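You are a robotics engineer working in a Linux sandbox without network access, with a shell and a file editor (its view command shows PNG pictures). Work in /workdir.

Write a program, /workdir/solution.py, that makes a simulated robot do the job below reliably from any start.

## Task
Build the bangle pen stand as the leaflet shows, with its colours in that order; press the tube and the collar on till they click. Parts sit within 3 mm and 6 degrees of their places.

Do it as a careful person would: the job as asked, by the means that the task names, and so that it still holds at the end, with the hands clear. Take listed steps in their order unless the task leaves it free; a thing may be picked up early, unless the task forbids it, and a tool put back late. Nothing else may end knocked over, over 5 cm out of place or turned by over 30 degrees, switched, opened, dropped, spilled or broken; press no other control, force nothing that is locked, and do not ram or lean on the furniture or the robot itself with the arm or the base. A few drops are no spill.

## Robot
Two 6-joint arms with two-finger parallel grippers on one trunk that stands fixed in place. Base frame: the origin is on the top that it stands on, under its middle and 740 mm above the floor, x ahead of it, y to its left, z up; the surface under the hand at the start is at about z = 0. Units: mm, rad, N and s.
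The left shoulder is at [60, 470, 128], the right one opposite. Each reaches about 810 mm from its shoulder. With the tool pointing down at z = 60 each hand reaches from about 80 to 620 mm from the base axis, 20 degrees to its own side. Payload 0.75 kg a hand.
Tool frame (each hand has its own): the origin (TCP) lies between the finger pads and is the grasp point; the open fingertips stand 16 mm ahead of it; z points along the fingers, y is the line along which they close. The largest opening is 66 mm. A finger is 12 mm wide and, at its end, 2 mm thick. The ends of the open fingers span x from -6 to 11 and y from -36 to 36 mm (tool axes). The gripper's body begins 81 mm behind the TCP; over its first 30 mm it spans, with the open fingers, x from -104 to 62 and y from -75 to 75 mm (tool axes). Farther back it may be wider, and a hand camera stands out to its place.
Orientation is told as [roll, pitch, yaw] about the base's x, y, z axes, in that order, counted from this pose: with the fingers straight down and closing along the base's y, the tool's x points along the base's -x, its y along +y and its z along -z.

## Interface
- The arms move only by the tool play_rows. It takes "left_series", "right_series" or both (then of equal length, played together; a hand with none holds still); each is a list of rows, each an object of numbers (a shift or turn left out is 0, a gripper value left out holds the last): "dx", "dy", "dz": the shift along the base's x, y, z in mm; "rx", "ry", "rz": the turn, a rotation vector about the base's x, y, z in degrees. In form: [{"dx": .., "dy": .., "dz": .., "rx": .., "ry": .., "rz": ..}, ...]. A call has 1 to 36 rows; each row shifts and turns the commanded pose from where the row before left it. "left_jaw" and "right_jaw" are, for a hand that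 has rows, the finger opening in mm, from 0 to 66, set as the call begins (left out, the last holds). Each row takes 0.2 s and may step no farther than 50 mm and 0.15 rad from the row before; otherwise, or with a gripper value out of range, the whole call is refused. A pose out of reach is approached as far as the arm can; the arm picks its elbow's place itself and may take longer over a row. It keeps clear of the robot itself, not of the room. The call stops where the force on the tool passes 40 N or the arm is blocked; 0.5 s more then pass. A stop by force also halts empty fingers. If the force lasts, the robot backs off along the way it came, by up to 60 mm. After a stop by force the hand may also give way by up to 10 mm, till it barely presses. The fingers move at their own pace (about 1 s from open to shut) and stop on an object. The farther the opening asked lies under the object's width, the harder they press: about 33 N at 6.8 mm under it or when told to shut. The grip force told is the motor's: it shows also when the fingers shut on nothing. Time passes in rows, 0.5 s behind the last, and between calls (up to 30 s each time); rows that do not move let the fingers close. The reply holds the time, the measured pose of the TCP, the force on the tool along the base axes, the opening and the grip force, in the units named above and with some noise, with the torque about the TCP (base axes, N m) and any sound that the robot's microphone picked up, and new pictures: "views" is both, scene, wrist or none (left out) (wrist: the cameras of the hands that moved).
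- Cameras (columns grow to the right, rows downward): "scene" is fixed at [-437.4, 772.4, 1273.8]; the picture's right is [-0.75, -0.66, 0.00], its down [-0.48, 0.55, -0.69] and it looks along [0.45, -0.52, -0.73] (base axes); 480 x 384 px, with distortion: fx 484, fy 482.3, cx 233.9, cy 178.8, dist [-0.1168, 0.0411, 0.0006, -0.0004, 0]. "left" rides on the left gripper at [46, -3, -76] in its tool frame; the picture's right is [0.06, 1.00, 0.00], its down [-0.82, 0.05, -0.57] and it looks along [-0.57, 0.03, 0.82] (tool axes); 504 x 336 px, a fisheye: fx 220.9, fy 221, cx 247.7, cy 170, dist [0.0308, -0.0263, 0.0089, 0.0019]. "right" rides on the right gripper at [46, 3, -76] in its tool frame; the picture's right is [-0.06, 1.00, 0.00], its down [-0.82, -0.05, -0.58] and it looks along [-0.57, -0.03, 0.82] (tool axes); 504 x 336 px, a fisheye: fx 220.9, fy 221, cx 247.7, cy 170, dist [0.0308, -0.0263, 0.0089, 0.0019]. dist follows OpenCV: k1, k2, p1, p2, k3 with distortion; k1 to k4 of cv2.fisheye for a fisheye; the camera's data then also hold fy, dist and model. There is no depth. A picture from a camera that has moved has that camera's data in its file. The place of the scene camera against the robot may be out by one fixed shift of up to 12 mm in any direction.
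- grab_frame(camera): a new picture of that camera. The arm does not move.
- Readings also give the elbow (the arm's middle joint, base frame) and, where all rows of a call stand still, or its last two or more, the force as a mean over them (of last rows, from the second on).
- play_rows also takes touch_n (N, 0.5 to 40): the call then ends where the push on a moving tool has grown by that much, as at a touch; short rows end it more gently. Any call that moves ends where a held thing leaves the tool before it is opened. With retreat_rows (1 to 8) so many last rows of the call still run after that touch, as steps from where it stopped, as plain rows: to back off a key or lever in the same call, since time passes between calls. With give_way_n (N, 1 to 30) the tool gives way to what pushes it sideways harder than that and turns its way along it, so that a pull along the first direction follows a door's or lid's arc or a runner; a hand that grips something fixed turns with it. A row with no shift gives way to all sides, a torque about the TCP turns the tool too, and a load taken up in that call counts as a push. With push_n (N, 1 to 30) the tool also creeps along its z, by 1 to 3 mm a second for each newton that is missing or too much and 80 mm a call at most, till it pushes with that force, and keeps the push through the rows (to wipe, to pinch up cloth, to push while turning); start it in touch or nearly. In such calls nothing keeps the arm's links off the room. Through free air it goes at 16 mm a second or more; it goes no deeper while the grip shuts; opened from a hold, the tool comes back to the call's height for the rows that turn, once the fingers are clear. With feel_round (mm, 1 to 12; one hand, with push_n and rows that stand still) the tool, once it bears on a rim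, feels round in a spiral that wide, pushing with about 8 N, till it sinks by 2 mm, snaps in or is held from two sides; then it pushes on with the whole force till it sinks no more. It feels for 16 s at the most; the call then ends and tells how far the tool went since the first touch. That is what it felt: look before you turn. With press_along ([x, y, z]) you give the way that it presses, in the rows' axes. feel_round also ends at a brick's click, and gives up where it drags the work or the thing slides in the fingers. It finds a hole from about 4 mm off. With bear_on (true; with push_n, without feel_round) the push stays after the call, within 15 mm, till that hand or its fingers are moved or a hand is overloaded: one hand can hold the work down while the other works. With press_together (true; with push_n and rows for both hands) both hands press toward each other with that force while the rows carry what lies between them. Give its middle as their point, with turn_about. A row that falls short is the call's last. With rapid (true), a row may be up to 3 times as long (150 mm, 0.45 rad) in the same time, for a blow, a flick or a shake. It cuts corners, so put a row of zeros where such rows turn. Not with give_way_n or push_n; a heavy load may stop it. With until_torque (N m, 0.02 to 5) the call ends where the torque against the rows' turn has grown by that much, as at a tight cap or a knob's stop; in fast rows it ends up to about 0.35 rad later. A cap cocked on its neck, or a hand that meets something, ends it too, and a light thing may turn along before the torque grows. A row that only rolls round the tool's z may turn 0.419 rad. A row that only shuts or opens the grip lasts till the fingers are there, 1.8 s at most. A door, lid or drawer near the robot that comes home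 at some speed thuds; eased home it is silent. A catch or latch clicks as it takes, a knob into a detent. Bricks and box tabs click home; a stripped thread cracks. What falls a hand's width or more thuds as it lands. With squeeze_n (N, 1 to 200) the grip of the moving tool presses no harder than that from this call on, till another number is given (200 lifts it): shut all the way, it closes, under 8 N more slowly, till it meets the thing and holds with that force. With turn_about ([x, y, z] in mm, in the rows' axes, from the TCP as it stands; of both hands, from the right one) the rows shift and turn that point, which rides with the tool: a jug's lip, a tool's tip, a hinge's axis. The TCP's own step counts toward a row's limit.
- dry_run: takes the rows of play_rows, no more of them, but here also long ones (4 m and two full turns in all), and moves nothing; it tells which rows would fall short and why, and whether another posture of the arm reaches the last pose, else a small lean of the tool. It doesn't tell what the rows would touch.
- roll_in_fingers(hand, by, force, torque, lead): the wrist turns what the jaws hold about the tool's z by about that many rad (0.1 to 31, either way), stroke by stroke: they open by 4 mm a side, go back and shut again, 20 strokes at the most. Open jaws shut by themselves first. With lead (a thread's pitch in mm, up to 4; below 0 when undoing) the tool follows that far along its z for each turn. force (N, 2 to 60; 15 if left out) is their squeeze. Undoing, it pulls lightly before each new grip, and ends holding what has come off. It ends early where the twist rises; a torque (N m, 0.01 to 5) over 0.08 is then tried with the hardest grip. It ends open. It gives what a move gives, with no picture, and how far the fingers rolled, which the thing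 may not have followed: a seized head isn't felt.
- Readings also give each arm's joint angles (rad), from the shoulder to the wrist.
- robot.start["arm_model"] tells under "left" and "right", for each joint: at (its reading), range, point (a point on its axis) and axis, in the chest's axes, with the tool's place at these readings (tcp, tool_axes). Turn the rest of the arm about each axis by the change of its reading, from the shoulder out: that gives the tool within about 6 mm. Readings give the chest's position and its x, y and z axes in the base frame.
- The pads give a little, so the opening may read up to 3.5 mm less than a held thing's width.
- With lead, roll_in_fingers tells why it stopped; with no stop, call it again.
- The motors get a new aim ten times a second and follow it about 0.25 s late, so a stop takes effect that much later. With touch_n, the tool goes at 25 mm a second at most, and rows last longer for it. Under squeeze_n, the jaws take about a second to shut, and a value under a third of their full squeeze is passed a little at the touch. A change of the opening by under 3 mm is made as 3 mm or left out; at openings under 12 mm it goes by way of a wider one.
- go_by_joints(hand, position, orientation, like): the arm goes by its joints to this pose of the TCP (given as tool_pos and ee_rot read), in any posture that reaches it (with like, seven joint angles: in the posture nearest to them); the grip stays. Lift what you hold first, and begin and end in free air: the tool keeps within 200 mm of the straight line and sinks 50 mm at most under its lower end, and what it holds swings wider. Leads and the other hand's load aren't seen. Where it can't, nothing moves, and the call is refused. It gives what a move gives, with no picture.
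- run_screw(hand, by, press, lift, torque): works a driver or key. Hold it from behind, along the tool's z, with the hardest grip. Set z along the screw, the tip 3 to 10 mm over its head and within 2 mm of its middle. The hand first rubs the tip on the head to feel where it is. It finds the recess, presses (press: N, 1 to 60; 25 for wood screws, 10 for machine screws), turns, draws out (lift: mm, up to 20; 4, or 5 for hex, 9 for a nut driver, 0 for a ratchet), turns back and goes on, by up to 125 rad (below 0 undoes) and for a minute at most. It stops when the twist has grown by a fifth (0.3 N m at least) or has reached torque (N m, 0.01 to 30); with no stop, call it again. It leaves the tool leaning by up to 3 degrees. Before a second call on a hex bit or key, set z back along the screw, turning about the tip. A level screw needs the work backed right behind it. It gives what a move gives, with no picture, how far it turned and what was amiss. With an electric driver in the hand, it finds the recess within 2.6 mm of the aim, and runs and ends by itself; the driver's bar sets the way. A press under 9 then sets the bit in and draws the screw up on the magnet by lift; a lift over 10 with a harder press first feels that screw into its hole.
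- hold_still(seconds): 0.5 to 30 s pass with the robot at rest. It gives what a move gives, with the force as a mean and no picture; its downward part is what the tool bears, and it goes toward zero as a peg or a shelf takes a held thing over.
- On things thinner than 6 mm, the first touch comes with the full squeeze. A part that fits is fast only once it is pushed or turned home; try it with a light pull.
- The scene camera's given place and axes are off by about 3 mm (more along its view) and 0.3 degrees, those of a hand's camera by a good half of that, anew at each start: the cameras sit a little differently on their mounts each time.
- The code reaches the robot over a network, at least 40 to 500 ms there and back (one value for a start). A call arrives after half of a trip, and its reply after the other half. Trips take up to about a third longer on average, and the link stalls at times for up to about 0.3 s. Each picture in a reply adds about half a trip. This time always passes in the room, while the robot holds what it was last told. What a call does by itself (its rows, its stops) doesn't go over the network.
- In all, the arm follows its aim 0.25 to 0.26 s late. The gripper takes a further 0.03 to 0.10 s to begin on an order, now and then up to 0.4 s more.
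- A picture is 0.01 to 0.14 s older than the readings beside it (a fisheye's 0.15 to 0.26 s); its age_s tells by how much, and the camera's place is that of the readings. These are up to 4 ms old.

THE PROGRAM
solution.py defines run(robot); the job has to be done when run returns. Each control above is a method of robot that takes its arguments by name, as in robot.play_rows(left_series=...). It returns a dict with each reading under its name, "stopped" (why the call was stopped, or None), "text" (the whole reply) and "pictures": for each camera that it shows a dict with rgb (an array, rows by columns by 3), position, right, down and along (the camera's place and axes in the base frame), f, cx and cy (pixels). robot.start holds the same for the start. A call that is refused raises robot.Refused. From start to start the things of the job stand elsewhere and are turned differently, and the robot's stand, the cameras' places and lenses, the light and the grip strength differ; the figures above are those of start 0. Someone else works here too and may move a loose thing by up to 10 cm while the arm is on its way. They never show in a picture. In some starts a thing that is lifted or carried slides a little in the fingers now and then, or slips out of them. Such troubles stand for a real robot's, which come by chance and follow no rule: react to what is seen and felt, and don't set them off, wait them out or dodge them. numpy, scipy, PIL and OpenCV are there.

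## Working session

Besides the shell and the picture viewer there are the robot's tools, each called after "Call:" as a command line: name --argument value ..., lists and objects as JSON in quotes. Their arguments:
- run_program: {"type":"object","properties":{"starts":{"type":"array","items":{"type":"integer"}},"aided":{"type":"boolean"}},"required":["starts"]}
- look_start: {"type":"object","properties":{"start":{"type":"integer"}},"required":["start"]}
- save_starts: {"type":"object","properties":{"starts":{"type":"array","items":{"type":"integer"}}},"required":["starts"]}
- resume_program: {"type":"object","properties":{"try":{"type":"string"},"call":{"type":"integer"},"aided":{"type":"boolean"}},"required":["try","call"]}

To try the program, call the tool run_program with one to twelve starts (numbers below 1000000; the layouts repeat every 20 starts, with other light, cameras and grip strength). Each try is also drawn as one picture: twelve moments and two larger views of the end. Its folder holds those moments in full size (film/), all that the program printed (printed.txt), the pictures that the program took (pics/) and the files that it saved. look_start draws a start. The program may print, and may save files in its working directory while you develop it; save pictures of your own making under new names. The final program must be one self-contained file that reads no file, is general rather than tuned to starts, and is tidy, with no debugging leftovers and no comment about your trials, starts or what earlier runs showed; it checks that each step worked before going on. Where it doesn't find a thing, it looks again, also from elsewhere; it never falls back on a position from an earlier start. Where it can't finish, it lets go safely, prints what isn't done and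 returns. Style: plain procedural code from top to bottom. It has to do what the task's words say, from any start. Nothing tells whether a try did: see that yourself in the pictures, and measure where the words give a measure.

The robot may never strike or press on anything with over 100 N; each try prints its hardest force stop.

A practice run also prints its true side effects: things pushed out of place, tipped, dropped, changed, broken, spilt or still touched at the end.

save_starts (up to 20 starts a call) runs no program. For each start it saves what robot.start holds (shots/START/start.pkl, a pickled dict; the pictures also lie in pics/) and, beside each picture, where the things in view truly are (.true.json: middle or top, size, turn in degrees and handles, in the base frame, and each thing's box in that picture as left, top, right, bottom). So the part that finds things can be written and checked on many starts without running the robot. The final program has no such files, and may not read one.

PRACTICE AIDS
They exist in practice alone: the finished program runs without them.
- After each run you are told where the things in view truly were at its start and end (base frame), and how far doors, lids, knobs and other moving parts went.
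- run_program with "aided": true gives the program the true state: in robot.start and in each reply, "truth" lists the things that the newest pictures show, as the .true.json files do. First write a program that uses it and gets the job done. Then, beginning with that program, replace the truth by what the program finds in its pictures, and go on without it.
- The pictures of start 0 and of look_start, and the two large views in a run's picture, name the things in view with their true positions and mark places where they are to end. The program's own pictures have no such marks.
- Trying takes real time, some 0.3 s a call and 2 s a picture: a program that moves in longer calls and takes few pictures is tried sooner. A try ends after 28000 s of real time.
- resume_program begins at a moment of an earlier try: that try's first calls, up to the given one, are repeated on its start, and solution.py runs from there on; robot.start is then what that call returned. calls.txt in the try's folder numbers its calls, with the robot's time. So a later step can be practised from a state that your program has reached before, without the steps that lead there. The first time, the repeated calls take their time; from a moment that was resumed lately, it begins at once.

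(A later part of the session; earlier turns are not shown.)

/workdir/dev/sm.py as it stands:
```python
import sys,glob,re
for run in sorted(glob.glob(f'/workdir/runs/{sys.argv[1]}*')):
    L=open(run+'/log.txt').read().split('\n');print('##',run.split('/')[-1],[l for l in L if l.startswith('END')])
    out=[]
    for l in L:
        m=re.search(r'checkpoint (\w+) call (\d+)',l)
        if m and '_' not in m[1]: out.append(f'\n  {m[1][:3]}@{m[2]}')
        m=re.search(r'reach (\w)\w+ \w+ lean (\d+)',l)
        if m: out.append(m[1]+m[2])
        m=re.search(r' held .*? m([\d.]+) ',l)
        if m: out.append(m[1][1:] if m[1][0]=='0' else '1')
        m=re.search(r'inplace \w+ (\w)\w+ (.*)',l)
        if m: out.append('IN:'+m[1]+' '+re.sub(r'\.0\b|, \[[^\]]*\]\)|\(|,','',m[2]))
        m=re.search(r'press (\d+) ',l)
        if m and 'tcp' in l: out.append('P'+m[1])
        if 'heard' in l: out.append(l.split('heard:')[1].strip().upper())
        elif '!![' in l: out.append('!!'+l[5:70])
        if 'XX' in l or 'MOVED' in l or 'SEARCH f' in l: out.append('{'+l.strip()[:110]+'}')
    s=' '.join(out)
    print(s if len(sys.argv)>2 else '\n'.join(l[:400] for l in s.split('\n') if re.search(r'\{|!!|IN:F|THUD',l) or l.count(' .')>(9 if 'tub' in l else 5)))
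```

```bash
cd /workdir; python3 dev/sm.py 021 all
```

```text
## 021_start101 ['END calls 237 t 580.1 built 1']

  tub@17 l90 .86 .92 .93 1 .97 .97 IN:F [ 0.3  2.6 67.1] [-0.9  0.2  8.3] m0.83 v0.99 [203 40 71] 0 161 [203 40 25] 0 -90 {SEARCH found 67 [195.9  34.1  65.3] ax[-0.4 -0.3 57.3] ([203.0, 40.0, 71.0], 0, 161.0, [29.0, 113.0])} r0 .91 .88 .91 .92 IN:F [ 0.4  2.  67.2] [-0.8  0.2  6.2] m0.80 v0.99 [203 39 71] 0 162 [203 40 25] 0 -90 {SEARCH found 97 [198.2  31.8  63.2] ax[ 2.8  4.3 57.1] ([203.0, 39.0, 71.0], 0, 162.0, [29.0, 113.0])} l0 {MOVED tube [198.2  31.8  63.2] [198.5  35.9  71. ] ([203.0, 39.0, 71.0], 0, 162.0, [29.0, 113.0])} r0 .92 .91 .95 .92 IN:F [ 0.3  2.4 67.3] [-0.8  0.2  7.5] m0.78 v0.99 [203 40 71] 0 161 [203 40 25] 0 -90 {SEARCH found 138 [199.5  36.8  69. ] ax[-0.1  0.1 57.3] ([203.0, 40.0, 71.0], 0, 161.0, [29.0, 113.0])} r0 .93 .94 .97 .94 IN:F [ 0.6  2.7 66.2] [-1.2  0.2  6.4] m0.69 v0.99 [203 39 71] 0 161 [203 40 25] 0 -90 {SEARCH found 175 [200.   34.9  63.1] ax[ 0.7 -0.7 57.3] ([203.0, 39.0, 71.0], 0, 161.0, [29.0, 113.0])} r0 .89 .92 .89 .92 IN:F [ 1.1  1.8 67.8] [-0.8  0.3  8.3] m0.74 v0.99 [203 39 71] 0 159 [203 40 25] 0 -90 {SEARCH found 210 [201.2  36.6  66.7] ax[ 0.3  0.1 57.3] ([203.0, 39.0, 71.0], 0, 159.0, [29.0, 113.0])} r0 .92 .94 .98 .99 IN:F [ 0.9  2.7 66.4] [-1.1  0.2  7.5] m0.61 v0.99 [203 40 71] 0 158 [203 40 25] 0 -90 {XX add_part the tube is not in its place}
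## 021_start102 ['END calls 475 t 1053.0 built 7']

  tub@17 l90 {SEARCH found 23 [428.3 160.5  35.5] ax[-28.7  49.6   0.1] ([430.0, 161.0, 37.0], 90, 30.0, [5.0, 68.0])} l90 .82 .85 .95 .94 .94 .98 IN:T [ 1.   1.1 69.2] [-0.3  0.3 -0.5] m0.89 v0.99 [303 40 71] 0 -179 [303 40 25] 0 -90 SNAP P8 
  red@88 l0 .87 .83 .84 .62 IN:T [0.06 0.57 0.96 0.95 0.49] [303 39 36] 0 -112 [303 40 25] 0 -90 
  yel@128 l0 .85 .78 .79 .54 IN:T [0 0.09 0.57 0.9 0.49] [304 40 51] 0 -139 [304 39 25] 0 -90 
  gre@162 r7 .76 .70 .75 .59 IN:T [0 0.07 0.59 0.93 0.41] [303 39 66] 0 -88 [304 39 25] 0 -90 
  blu@196 l0 .84 .84 .82 .62 IN:T [0 0.15 0.64 0.96 0.56] [305 39 81] 0 -34 [304 39 25] 0 -90 
  pin@227 r7 .85 .84 .90 .64 IN:T [0 0.31 0.85 0.96 0.41] [303 40 96] 0 115 [304 39 25] 0 -90 
  div@259 l7 .89 .96 .99 .89 IN:F [ 0.9 -3.8 82. ] [-1.   1.1 -2. ] m0.39 v0.99 [304 39 84] 0 -91 [303 38 25] 0 -89 {SEARCH found 301 [301.4  24.6  58.2] ax[ 0.   0.2 57.3] ([304.0, 39.0, 84.0], 0, -91.0, [38.0, 130.0])} IN:F [ 1.4 -2.5 81.4] [1.6 0.7 0.5] m0.37 v0.99 [304 39 84] 0 -91 [303 38 25] 0 -89 {XX search the divider is not to be seen} IN:F [ 1.6 -3.2 81.3] [0.9 0.5 0.3] m0.36 v0.99 [304 39 84] 0 -91 [303 38 25] 0 -89 {SEARCH found 387 [301.4  25.8  58.2] ax[ 1.1 -0.1 57.3] ([304.0, 39.0, 84.0], 0, -91.0, [38.0, 130.0])} IN:F [ 1.6 -2.5 81.8] [0.4 0.2 0. ] m0.35 v0.99 [304 39 84] 0 -91 [303 38 25] 0 -89 {XX search the divider is not to be seen} IN:F [ 1.8 -2.2 81.5] [0.8 0.4 0.9] m0.38 v0.99 [304 39 84] 0 -91 [303 38 25] 0 -89 {SEARCH found 472 [299.6  30.   58.2] ax[ 1.   0.3 57.3] ([304.0, 39.0, 84.0], 0, -91.0, [38.0, 130.0])} IN:F [ 0.2 -1.6 82.4] [ 0.   1.7 -0.1] m0.40 v0.99 [304 39 84] 0 -91 [303 38 25] 0 -89 {XX add_part the divider is not in its place}
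## 021_start103 ['END calls 558 t 1473.9 built 4']

  tub@17 l90 .95 .88 .96 .99 .97 .95 IN:F [ 1.2  1.3 68.9] [-0.4  0.4 -6.8] m0.79 v0.99 [303 -60 71] 0 65 [303 -60 25] 0 -90 {SEARCH found 69 [309.1 -64.   67. ] ax[-0.  -0.1 57.3] ([303.0, -60.0, 71.0], 0, 65.0, [29.0, 113.0])} r0 .96 .98 .98 1 IN:T [ 1.2  1.  69.2] [-0.2  0.4 -5. ] m0.90 v0.99 [303 -60 71] 0 65 [303 -60 25] 0 -90 SNAP P8 
  red@113 l14 .90 .85 .82 .60 IN:T [0.04 0.37 0.77 0.95 0.59] [302 -62 36] 0 -99 [302 -61 25] 0 -89 
  yel@148 r0 .88 .78 .79 .59 IN:T [0 0.48 0.96 0.74 0.2] [302 -61 51] 0 166 [303 -61 25] 0 -89 
  gre@184 r0 .81 .74 .75 .61 IN:F [0 0.06 0.51 0.89 0.44] [304 -60 66] 0 -69 [303 -61 25] 0 -89 {XX search the green is not to be seen} IN:F [0 0.05 0.49 0.88 0.42] [304 -60 66] 0 -69 [303 -61 25] 0 -89 {XX search the green is not to be seen} IN:F [0 0.04 0.48 0.89 0.43] [304 -60 66] 0 -69 [303 -61 25] 0 -89 {XX search the green is not to be seen} IN:F [0 0.02 0.47 0.89 0.43] [304 -60 66] 0 -69 [303 -61 25] 0 -89 {XX search the green is not to be seen} IN:F [0 0.03 0.47 0.9 0.47] [304 -60 66] 0 -69 [303 -61 25] 0 -89 {XX search the green is not to be seen} IN:F [0 0.03 0.46 0.88 0.46] [304 -60 66] 0 -69 [303 -61 25] 0 -89 {XX add_part the green is not in its place}
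## 021_start106 ['END calls 328 t 675.1 built 7']

  tub@17 l104 .87 .90 .56 .95 .92 .94 IN:T [-0.4  1.  69. ] [-0.2 -0.3  3.4] m0.80 v0.99 [303 40 71] 0 -92 [303 40 25] 0 -90 SNAP P8 
  red@78 l0 .88 .79 .82 .58 IN:T [0.11 0.68 0.98 0.93 0.43] [304 41 36] 0 109 [303 41 25] 0 -90 
  yel@116 l0 .72 .73 .77 .62 IN:T [0 0.34 0.87 0.71 0.2] [303 41 51] 0 -33 [303 41 25] 0 -90 
  gre@154 r7 .82 .74 .77 .58 IN:T [0 0 0.38 0.85 0.52] [304 41 66] 0 -81 [303 41 25] 0 -90 
  blu@187 r7 .75 .84 .84 .62 IN:T [0 0.19 0.72 0.98 0.64] [304 41 81] 0 -57 [304 41 25] 0 -90 
  pin@217 l0 .79 .77 .84 .63 IN:T [0.02 0.41 0.86 0.79 0.29] [304 41 96] 0 35 [304 41 25] 0 -90 
  div@250 r14 .98 .99 1 .92 IN:F [ 1.1  2.4 82. ] [-2.5 -0.2 -1.2] m0.41 v0.99 [304 43 84] 0 91 [304 41 25] 0 -91 {SEARCH found 305 [310.   22.5  58.2] ax[ 0.9 -0.5 57.3] ([304.0, 43.0, 84.0], 0, 91.0, [38.0, 130.0])} IN:F [ 1.6  0.6 82.2] [-1.4 -0.6  0.4] m0.43 v0.99 [304 43 84] 0 91 [304 41 25] 0 -91 {SEARCH found 309 [323.8  36.8  57.7] ax[ 0.9  0.6 57.3] ([304.0, 43.0, 84.0], 0, 91.0, [38.0, 130.0])} IN:F [ 1.5  0.4 81.9] [-1.1 -1.   2.1] m0.40 v0.99 [304 43 84] 0 91 [304 41 25] 0 -91 {SEARCH found 315 [308.6  22.6  58.1] ax[ 0.7  0.2 57.3] ([304.0, 43.0, 84.0], 0, 91.0, [38.0, 130.0])} IN:F [ 0.8  0.7 80.9] [0.1 0.7 0.6] m0.40 v0.99 [304 43 84] 0 91 [304 41 25] 0 -91 {SEARCH found 321 [307.2  23.5  58.2] ax[ 0.8  0.3 57.3] ([304.0, 43.0, 84.0], 0, 91.0, [38.0, 130.0])} IN:F [ 0.9  1.2 81.3] [0.6 0.1 2.8] m0.40 v0.99 [304 43 84] 0 91 [304 41 25] 0 -91 {SEARCH found 325 [320.3  44.4  58. ] ax[ 0.9  1.2 57.3] ([304.0, 43.0, 84.0], 0, 91.0, [38.0, 130.0])} IN:F [ 0.8  0.3 81.6] [-0.1 -0.4  1.4] m0.40 v0.99 [304 43 84] 0 91 [304 41 25] 0 -91 {XX add_part the divider is not in its place}
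```

```bash
cd /workdir && ls && wc -l src/*.py dev/*.py && cat src/p0*.py src/p1*.py src/p2*.py
```

```text
dev
m.png
m2.png
pics
runs
shots
solution.py
src
start0
   126 src/p0_head.py
   107 src/p1_camera.py
   165 src/p2_shapes.py
   299 src/p3_find.py
   167 src/p4_motion.py
   232 src/p5_plan.py
   113 src/p6_steps.py
   172 src/p7_handle.py
    63 src/p8_run.py
    10 dev/a10.py
    21 dev/a13.py
     7 dev/a14.py
    10 dev/a15.py
    15 dev/c1.py
    12 dev/c2.py
    15 dev/c3.py
    12 dev/c4.py
    26 dev/c5.py
    14 dev/cam0.py
    16 dev/col.py
    44 dev/collect.py
   110 dev/dbg.py
    62 dev/exp2.py
    16 dev/exp3.py
    49 dev/exp4.py
    12 dev/exp5.py
    39 dev/exp6.py
    20 dev/exp7.py
    25 dev/exp8.py
    18 dev/h1.py
    26 dev/h2.py
    36 dev/kin.py
    26 dev/lag.py
    41 dev/lib.py
    11 dev/montage.py
    11 dev/plot.py
    29 dev/s1.py
    16 dev/s10.py
    10 dev/s11.py
    25 dev/s12.py
    11 dev/s13.py
     5 dev/s14.py
    19 dev/s2.py
     9 dev/s3.py
    24 dev/s4.py
    15 dev/s5.py
    19 dev/s6.py
    13 dev/s7.py
    17 dev/s8.py
    16 dev/s9.py
    12 dev/sheet.py
    20 dev/sm.py
    25 dev/sv.py
    43 dev/t1.py
    70 dev/t2.py
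    33 dev/t3.py
    17 dev/t4.py
    30 dev/t5.py
    43 dev/t6.py
    69 dev/vis.py
    67 dev/vis2.py
  2805 total
"""Builds the bangle pen stand: tube onto the foot, five bangles, divider, pearl collar.

The hand cameras find the parts. The same pictures calibrate the arms, whose readings are some degrees off.
All lengths are in mm and all angles in rad. A pose is (position, matrix of axes) in the base frame.
"""
import itertools
from types import SimpleNamespace

import cv2
import numpy as np
from scipy.spatial.transform import Rotation

BANGLES = ['red', 'yellow', 'green', 'blue', 'pink']  # the leaflet's order, from the bottom up
SPARE = 'purple'
SIDES = {'left': 1, 'right': -1}
X, Y, Z = np.eye(3)
DOWN = np.diag([-1., 1, -1])
ORIGIN = np.zeros(3), np.eye(3)
BOARD_TOP = 12
HOVER = 50

# Heights of a part's middle: in its place, where it meets its narrow fit on the way down, and clear above the stand.
SEAT = {'tube': 70., **{name: 35.5 + 15 * k for k, name in enumerate(BANGLES)}, 'divider': 84., 'collar': 110.5}
ENTRY = {'tube': 80., **dict.fromkeys(BANGLES, 119.5), 'divider': 158., 'collar': 117.5}
ABOVE = {'tube': 102., **dict.fromkeys(BANGLES, 141.), 'divider': 177., 'collar': 152.}
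# How far above a part's middle the fingertips hold it, and with what force (N). The card tube bears little.
GRIP_DEPTH = {'tube': 22, **dict.fromkeys(BANGLES, -2), 'divider': 33, 'collar': -1}
SQUEEZE = {'tube': 8, **dict.fromkeys(BANGLES, 15), 'divider': 15, 'collar': 15}


class Trouble(Exception):
    """A step has not worked."""


# ---------------------------------------------------------------- geometry

def rot(vector):
    return cv2.Rodrigues(np.array(vector, float))[0]


def rotvec(matrix):
    return Rotation.from_matrix(matrix).as_rotvec()


def norm(vector):
    return np.linalg.norm(vector, axis=-1)


def unit(vector):
    return vector / (norm(vector)[..., None] + 1e-12)


def angle(a, b):
    return np.arccos(np.clip(unit(a) @ unit(b), -1, 1))


def swing(a, b):
    """The least turn that takes direction a to direction b."""
    axis = np.cross(a, b)
    return rot(unit(axis if norm(axis) > 1e-9 else np.cross(a, [.3, .5, .8])) * angle(a, b))


def compose(a, b):
    return a[0] + a[1] @ b[0], a[1] @ b[1]


def inverse(a):
    return -a[1].T @ a[0], a[1].T


# ---------------------------------------------------------------- arm

JOINT_LOW = np.array([-3.05, -1.81, .04, -3.05, -1.83, -3.05])
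JOINT_HIGH = np.array([3.05, 1.22, 3.10, 3.05, 2.19, 3.05])
UPPER_ARM = np.array([59.5, 0, 300])
FOREARM, HAND = 300, 200


def shoulder(side):
    return np.array([60, 470 * SIDES[side], 128.])


def chain(side, q):
    """Tool pose at joint angles q, and a point on and the direction of each joint's axis."""
    s = -SIDES[side]
    base = rot(Z * s * q[0])
    fore = base @ rot(Y * (q[1] + q[2]))
    rolled = fore @ rot(Z * s * q[3])
    tool = rolled @ rot(Y * q[4]) @ rot(Z * s * q[5])
    top = shoulder(side)
    elbow = top + base @ rot(Y * q[1]) @ UPPER_ARM
    wrist = elbow + FOREARM * fore[:, 2]
    points = np.array([top, top, elbow, wrist, wrist, wrist])
    axes = np.array([s * Z, base[:, 1], base[:, 1], s * fore[:, 2], rolled[:, 1], s * tool[:, 2]])
    return (wrist + HAND * tool[:, 2], tool), points, axes


def forward(side, q):
    return chain(side, q)[0]


def joints_for(side, pose):
    """Joint angles for a tool pose, with the elbow up and the wrist bent forward; None if out of reach."""
    s = -SIDES[side]
    wrist = pose[0] - HAND * pose[1][:, 2] - shoulder(side)
    upper, span = norm(UPPER_ARM), norm(wrist)
    if not 60 < span < upper + FOREARM:
        return None
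    heading = np.arctan2(wrist[1], wrist[0])
    slope = np.arctan2(np.hypot(wrist[0], wrist[1]), wrist[2])
    lean = slope - np.arccos((upper ** 2 + span ** 2 - FOREARM ** 2) / (2 * upper * span))
    pitch = slope + np.arccos((FOREARM ** 2 + span ** 2 - upper ** 2) / (2 * FOREARM * span))
    lean -= np.arctan2(UPPER_ARM[0], UPPER_ARM[2])
    m = (rot(Z * heading) @ rot(Y * pitch)).T @ pose[1]
    return np.array([s * heading, lean, pitch - lean, s * np.arctan2(m[1, 2], m[0, 2]),
                     np.arccos(np.clip(m[2, 2], -1, 1)), s * np.arctan2(m[2, 1], -m[2, 0])])


def read_pose(reply, side):
    turn = Rotation.from_euler('xyz', reply[side + '_ee_rot']).as_matrix()
    return np.array(reply[side + '_tool_pos'], float), turn @ DOWN


def aim(heading, lean=0., roll=0.):
    """Tool axes with the fingers leaning from straight down toward a heading, rolled about themselves."""
    return rot(Z * heading) @ rot(-Y * lean) @ rot(Z * roll) @ DOWN


# ---------------------------------------------------------------- pictures

# Hue, its spread and least saturation.
COLOURS = {'red': (358, 11, .42), 'yellow': (44, 9, .58), 'green': (132, 22, .3), 'blue': (228, 16, .35),
           'pink': (328, 13, .3), 'purple': (276, 18, .3), 'divider': (178, 16, .3), 'collar': (34, 14, .25),
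           'foot': (20, 14, .3), 'tube': (30, 12, .25)}
# What a finger hides from its camera, and three of its edges; y counts from the finger's pad.
FINGER_OUTLINE = np.array([(12, 60, -75), (22, 30, -56), (25, 28, -43), (7, 36, -16), (6.5, 1, 18), (5.5, -1.2, 18),
                           (-6, -1.2, 18), (-31, 5, -49), (-31, 5, -56), (-16, 4, -66), (-16, 4, -85)])
FINGER_EDGES = np.array([[(14.44, 14.91, -14), (8.33, 2.19, 16)], [(5.38, 0, 16), (-4, 0, 16)],
                         [(-1.35, -.05, 16), (-21.8, 5.67, -40)]])


def project(lens, points):
    """Pixels of points given in the frame of a fisheye camera."""
    k = lens['dist']
    radius = np.hypot(points[..., 0], points[..., 1]) + 1e-9
    t = np.minimum(np.arctan2(radius, points[..., 2]), 1.5)
    s = t * t
    scale = t * (1 + s * (k[0] + s * (k[1] + s * (k[2] + s * k[3])))) / radius
    return np.stack([lens['cx'] + lens['f'] * scale * points[..., 0],
                     lens['cy'] + lens['fy'] * scale * points[..., 1]], -1)


def pixels(pic, points):
    return project(pic['lens'], (points - pic['pose'][0]) @ pic['pose'][1])


def sample(image, uv):
    flat = uv.reshape(-1, uv.shape[-2], 2).astype(np.float32)
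    values = cv2.remap(image, flat[..., 0], flat[..., 1], cv2.INTER_LINEAR, borderValue=0)
    return values.reshape(uv.shape[:-1] + image.shape[2:])


def ramp(value, low, high):
    return np.clip((value - low) / (high - low), 0, 1).astype(np.float32)


def read_picture(w, side, reply):
    """A hand camera's picture, with the joint angles, the camera's mount and the pixels that show the scene."""
    raw = reply['pictures'][side]
    tool = read_pose(reply, side)
    u, _, v = np.linalg.svd(np.array([raw['right'], raw['down'], raw['along']]).T)
    pic = {'side': side, 'lens': {key: raw[key] for key in ('f', 'fy', 'cx', 'cy', 'dist')},
           'mount': compose(inverse(tool), (np.array(raw['position'], float), u @ v)),
           'q': joints_for(side, tool), 'opening': reply[side + '_width'], 'rgb': raw['rgb'].astype(np.float32)}
    rows, cols = raw['rgb'].shape[:2]
    free = np.zeros((rows, cols), np.float32)
    cv2.circle(free, (int(raw['cx']), int(raw['cy'])), 242, 1, -1)
    free[:2] = free[-14:] = free[:, :2] = free[:, -2:] = 0
    outline = np.linspace(FINGER_OUTLINE[:-1], FINGER_OUTLINE[1:], 8, axis=1).reshape(-1, 3)
    for sign in (1, -1):
        points = (outline + Y * pic['opening'] / 2) * [1, sign, 1]
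        uv = project(pic['lens'], (points - pic['mount'][0] - w.arms[side].camera_shift) @ pic['mount'][1])
        border = cols / 2 + sign * cols
        polygon = np.vstack([uv, (uv[-1, 0], 2 * rows), (border, 2 * rows), (border, uv[0, 1])])
        cv2.fillPoly(free, [polygon.round().astype(np.int32)], 0)
    high, low = pic['rgb'].max(2), pic['rgb'].min(2)
    pale = pic['rgb'][(free > 0) & (high - low < .27 * high) & (high > 90) & (high < 250)]
    white = np.median(pale / pale.mean(1, keepdims=True), 0) if len(pale) > 300 else np.ones(3, np.float32)
    hue, saturation, value = cv2.split(cv2.cvtColor(cv2.GaussianBlur(pic['rgb'] / white, (0, 0), .6), cv2.COLOR_RGB2HSV))
    pic['hue'], pic['saturation'] = (hue / 2).round().astype(np.uint8), saturation * ramp(value, 15, 30)
    pic['free'], pic['maps'], pic['sightings'] = free, {}, []
    pic['pose'] = camera_pose(w, pic)
    return pic


def darkness(rgb):
    return -np.log(rgb.mean(2) + 10)


def colour_map(pic, name):
    """How much each pixel has the colour of a part, from 0 to 1."""
    if name not in pic['maps']:
        hue, spread, least = COLOURS[name]
        away = ((2 * np.arange(256, dtype=np.float32) - hue + 180) % 360 - 180) / spread
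        likeness = np.exp(-.5 * np.minimum(away ** 4, 30))
        pic['maps'][name] = cv2.LUT(pic['hue'], likeness) * ramp(pic['saturation'], least - .1, least + .1)
    return pic['maps'][name]


def edge_pixels(lens, points, tangents, outward):
    """Pixels of edge points (camera frame) and the edge's outward normals in the picture."""
    uv = project(lens, points)
    normals = unit(project(lens, points + .1 * tangents) - uv)[:, ::-1] * [1, -1]
    return uv, normals * np.sign(((project(lens, points + .1 * outward) - uv) * normals).sum(1))[:, None]


def seek_edges(rgb, free, inner, uv, normals, reach, floor):
    """Seeks along each normal for a sharp edge with the map `inner` on its inner side.

    Gives the offset, a score, and whether the place is in view. An edge without that colour scores up to `floor`.
    """
    steps = np.arange(-reach - 2.5, reach + 2.6, .5)
    lines = uv[:, None] + steps[None, :, None] * normals[:, None]
    profile, clear, colour = sample(rgb, lines), sample(free, lines) > .99, sample(inner, lines)
    slope = norm(profile[:, 2:] - profile[:, :-2])
    peaks = (slope[:, 4:-4] >= slope[:, 3:-5]) & (slope[:, 4:-4] > slope[:, 5:-3])
    agrees = np.maximum(np.maximum(colour[:, 2:-8], colour[:, 3:-7]) - colour[:, 10:], np.reshape(floor, (-1, 1)))
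    score = ramp(slope[:, 4:-4], 2, 22) * peaks * agrees * clear[:, :-10] * clear[:, 10:]
    score = score * np.exp(-.5 * (steps[5:-5] / reach) ** 2)
    i, k = np.arange(len(uv)), score.argmax(1)
    a, b, c = slope[i, k + 3], slope[i, k + 4], slope[i, k + 5]
    offset = steps[k + 5] + np.clip(.25 * (a - c) / np.minimum(a - 2 * b + c, -1e-6), -.5, .5)
    return offset, score[i, k], clear[:, len(steps) // 2 - 4] & clear[:, len(steps) // 2 + 4]


# ---------------------------------------------------------------- shapes of the parts, and their fit to pictures

def circle(radius, height, count=48):
    a = (np.arange(count) + .5) * 2 * np.pi / count
    return np.c_[radius * np.cos(a), radius * np.sin(a), np.full(count, height)], np.c_[-np.sin(a), np.cos(a), 0 * a]


def turned_shape(profile, rims=None, barrel=None, marks=()):
    """A solid of revolution with a profile of (radius, height) points.

    `rims` are the corners that make its outline, `barrel` is a plain side (radius, from, to) and
    `marks` are circles (radius, height, way) where the part's colour ends toward that way along the axis.
    """
    profile = np.array(profile, float)
    grid = np.zeros((1800, 600), np.uint8)
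    cv2.fillPoly(grid, [np.round((profile + [0, 60]) * 160).astype(np.int32)], 1, shift=4)

    def inside(points):
        radius = np.minimum(np.hypot(points[..., 0], points[..., 1]) * 10 + .5, 599).astype(int)
        return grid[np.clip(points[..., 2] * 10 + 600.5, 0, 1799).astype(int), radius] > 0

    circles = [circle(*corner) for corner in (profile if rims is None else rims)]
    sections = np.stack([circle(*corner, 24)[0] for corner in profile], 1)
    return {'points': np.vstack([c[0] for c in circles]), 'tangents': np.vstack([c[1] for c in circles]),
            'inside': inside, 'size': norm(profile).max(), 'barrel': barrel, 'marks': marks,
            'pieces': np.hstack([sections, np.roll(sections, 1, 0)])}


def divider_shape():
    """A cross of four vanes that are narrower at the top."""
    corners = np.array([(2, -46), (21.2, -46), (21.2, 24), (12, 24), (12, 46), (2, 46)])
    points, tangents = [], []
    for a, b in zip(corners, corners[1:]):
        for r, z in np.linspace(a, b, int(norm(b - a) / 6) + 4)[1:-1]:
            for quarter, face in itertools.product(range(4), (1, -1)):
                turn = rot(Z * quarter * np.pi / 2)
                points.append(turn @ [r, face, z])
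                tangents.append(turn @ unit(np.array([b[0] - a[0], 0, b[1] - a[1]])))

    def inside(p):
        x, y, z = abs(p[..., 0]), abs(p[..., 1]), p[..., 2]
        return (np.minimum(x, y) < 1) & (abs(z) < 46) & (np.maximum(x, y) < np.where(z < 24, 21.2, 12))

    vane = np.array([(r, face, z) for r, z in corners for face in (1, -1)])
    return {'points': np.array(points), 'tangents': np.array(tangents), 'inside': inside, 'size': 52,
            'barrel': None, 'marks': (), 'pieces': np.array([vane @ rot(Z * k * np.pi / 2) for k in range(4)])}


FOOT_RIMS = [(50, -12.7), (50, -2.3), (46.3, 2.3)]
SHAPES = dict.fromkeys(BANGLES + [SPARE], turned_shape([(26, -6.6), (28.9, -6.6), (28.9, 6.6), (26, 6.6)]))
COLLAR_RIMS = [(29.4, -5), (29.4, 5.3), (19.3, 5.3), (19.3, 2.4)]
SHAPES['collar'] = turned_shape(COLLAR_RIMS + [(24.5, 2.4), (24.5, -5)], rims=COLLAR_RIMS)
SHAPES['foot'] = turned_shape([(0, -13)] + FOOT_RIMS + [(22, 2.5), (22, 11), (20, 13), (0, 13)], rims=FOOT_RIMS)
SHAPES['tube'] = turned_shape([(22.5, -42), (24.5, -42), (24.5, 42), (22.5, 42)], rims=[(24.5, -42), (24.5, 42)],
                              barrel=(24.5, -38, 30), marks=[(24.5, 34, -1), (24.5, -42, 1)])
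SHAPES['divider'] = divider_shape()


def outline(shape, eye):
    """Edges seen from `eye` (in the part's frame): points, tangents, outward directions, least colour scores."""
    points, tangents = shape['points'], shape['tangents']
    floors = np.full(len(points), .15 if shape['barrel'] is None else .6)
    if shape['barrel'] is not None and np.hypot(*eye[:2]) > shape['barrel'][0] + 1:
        radius, low, high = shape['barrel']
        count = int(min(16, 2 + 36 * np.sqrt(eye[:2] @ eye[:2] - radius ** 2) / norm(eye)))
        for sign in (1, -1):
            a = np.arctan2(eye[1], eye[0]) + sign * np.arccos(radius / np.hypot(*eye[:2]))
            line = np.linspace(low, high, count)[:, None] * Z + [radius * np.cos(a), radius * np.sin(a), 0]
            points, tangents = np.vstack([points, line]), np.vstack([tangents, np.tile(Z, (count, 1))])
            floors = np.r_[floors, np.ones(count)]
    sight = unit(points - eye)
    outward = unit(np.cross(sight, tangents))
    steps = np.arange(-shape['size'], shape['size'], .7) - (points * sight).sum(1)[:, None]
    rays = points[:, None] + steps[..., None] * sight[:, None]
    hits = [shape['inside'](rays + sign * .35 * outward[:, None]).any(1) for sign in (1, -1)]
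    keep = hits[0] != hits[1]
    edges = [(points[keep], tangents[keep], np.where(hits[0][:, None], -outward, outward)[keep], floors[keep])]
    for radius, height, way in shape['marks']:
        points, tangents = circle(radius, height)
        keep = (unit(eye - points) * points * [1, 1, 0]).sum(1) > .03 * radius
        if not (keep[:, None] & (norm(points[:, None] - edges[0][0]) < .01)).any():
            edges.append((points[keep], tangents[keep], np.tile(Z * way, (keep.sum(), 1)), np.full(keep.sum(), .15)))
    if shape['barrel'] is not None and 60 < eye[2] < 180:
        points, tangents = circle(22.5, 42)
        keep = points @ unit(eye * [1, 1, 0]) > 0
        edges.append((points[keep], tangents[keep], points[keep] * [1, 1, 0] / 22.5, np.full(keep.sum(), .6)))
    return [np.concatenate(column) for column in zip(*edges)]


def fit_part(pics, name, pose, slack, reaches=(5, 3, 2), shape=None):
    """Fits a part's outline to the edges in some pictures, starting at `pose`.

    `slack` is how far the pose may be off: three shifts and three turns, along the base's axes.
    Gives the pose, the share of the outline that is in view, and the share of that which lies on edges.
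    """
    position, axes = pose
    bias, weights = 0., 1 / np.r_[slack, .3] ** 2
    for reach in reaches:
        found, total, in_view = [], 1, 0
        for pic in pics:
            local = compose(inverse(pic['pose']), (position, axes))
            points, tangents, outward, floors = outline(shape or SHAPES[name], inverse(local)[0])
            total += len(points)
            if len(points) and local[0][2] > .2 * norm(local[0]):
                uv, normals = edge_pixels(pic['lens'], points @ local[1].T + local[0], tangents @ local[1].T,
                                          outward @ local[1].T)
                offset, score, seen = seek_edges(pic['rgb'], pic['free'], colour_map(pic, name), uv, normals, reach, floors)
                in_view += seen.sum()
                k = seen & (score > .08)
                found.append((pic, points[k], (uv + offset[:, None] * normals)[k], normals[k], np.minimum(2 * score[k], 1)))
        if sum(len(item[1]) for item in found) < 14:
            return SimpleNamespace(pose=pose, view=in_view / total, match=0., count=0)
        trust = np.concatenate([item[4] for item in found])
        for _ in range(4):
            misses, slopes = [], []
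            for pic, points, uv, normals, _ in found:
                arms = points @ axes.T
                along = (pixels(pic, arms + position + np.r_[[[0, 0, 0]], np.eye(3) / 100][:, None]) * normals).sum(2)
                misses.append(along[0] - (uv * normals).sum(1) + bias)
                slope = (along[1:] - along[0]).T * 100
                slopes.append(np.c_[slope, np.cross(arms, slope), np.ones(len(arms))])
            miss, slope = np.concatenate(misses), np.vstack(slopes)
            weighted = slope.T * 4 * trust / (1 + (4 * miss / reach) ** 2)
            away = np.r_[position - pose[0], rotvec(axes @ pose[1].T), bias]
            change = -np.linalg.solve(weighted @ slope + np.diag(weights), weighted @ miss + weights * away)
            position, axes, bias = position + change[:3], rot(change[3:6]) @ axes, bias + change[6]
    count = (trust * (abs(miss) < .8)).sum()
    return SimpleNamespace(pose=(position, axes), view=in_view / total, match=count / max(in_view, 1), count=count)


def hidden(pic, parts):
    """A picture without the pixels that some parts (pairs of name and pose) cover."""
    covered = np.zeros(pic['free'].shape, np.uint8)
    for name, (position, axes) in parts:
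        for uv in pixels(pic, SHAPES[name]['pieces'] @ axes.T + position):
            cv2.fillConvexPoly(covered, cv2.convexHull(uv.round().astype(np.int32)), 1)
    return dict(pic, free=pic['free'] * (1 - cv2.dilate(covered, np.ones((3, 3)))), plan=[None])


def facing(pic, pose, radius, heights, least=.3):
    """Points on the side of a round part that is turned toward the camera."""
    points = np.vstack([circle(radius, height)[0] for height in heights])
    eye = compose(inverse(pose), pic['pose'])[0]
    return points[(unit(eye - points) * points * [1, 1, 0]).sum(1) > least * radius] @ pose[1].T + pose[0]


def seen_at(pic, image, points):
    """The values of an image at those of some points that the picture shows."""
    uv = pixels(pic, np.vstack([points, pic['pose'][0]]))[None]
    return sample(image, uv)[0, :-1][sample(pic['free'], uv)[0, :-1] > .99]


def tube_likeness(pic, pose):
    """Whether a picture shows the brown band, the pale barrel and the brown inside where a pose puts them."""
    places = [facing(pic, pose, 24.5, (-34, -20, -5), .05), facing(pic, pose, 24.5, (37, 39), .05)]
    places += [np.vstack([circle(radius, end, 12)[0] for radius in (8, 16)]) @ pose[1].T + pose[0] for end in (-42, 42)
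               if unit(compose(inverse(pose), pic['pose'])[0] - end * Z)[2] * np.sign(end) > .25]
    colours = [seen_at(pic, pic['rgb'], points) for points in places]
    if min(len(colour) for colour in colours[:2]) < 4:
        return .5
    barrel, *browns = (np.median(colour, 0) + 1 for colour in colours if len(colour) > 3)
    warmth = min(np.log(brown[0] / brown[2] * barrel[2] / barrel[0]) for brown in browns)
    return ramp(warmth, .1, .33) * ramp(browns[0][0] / barrel[0], .35, .6)
```

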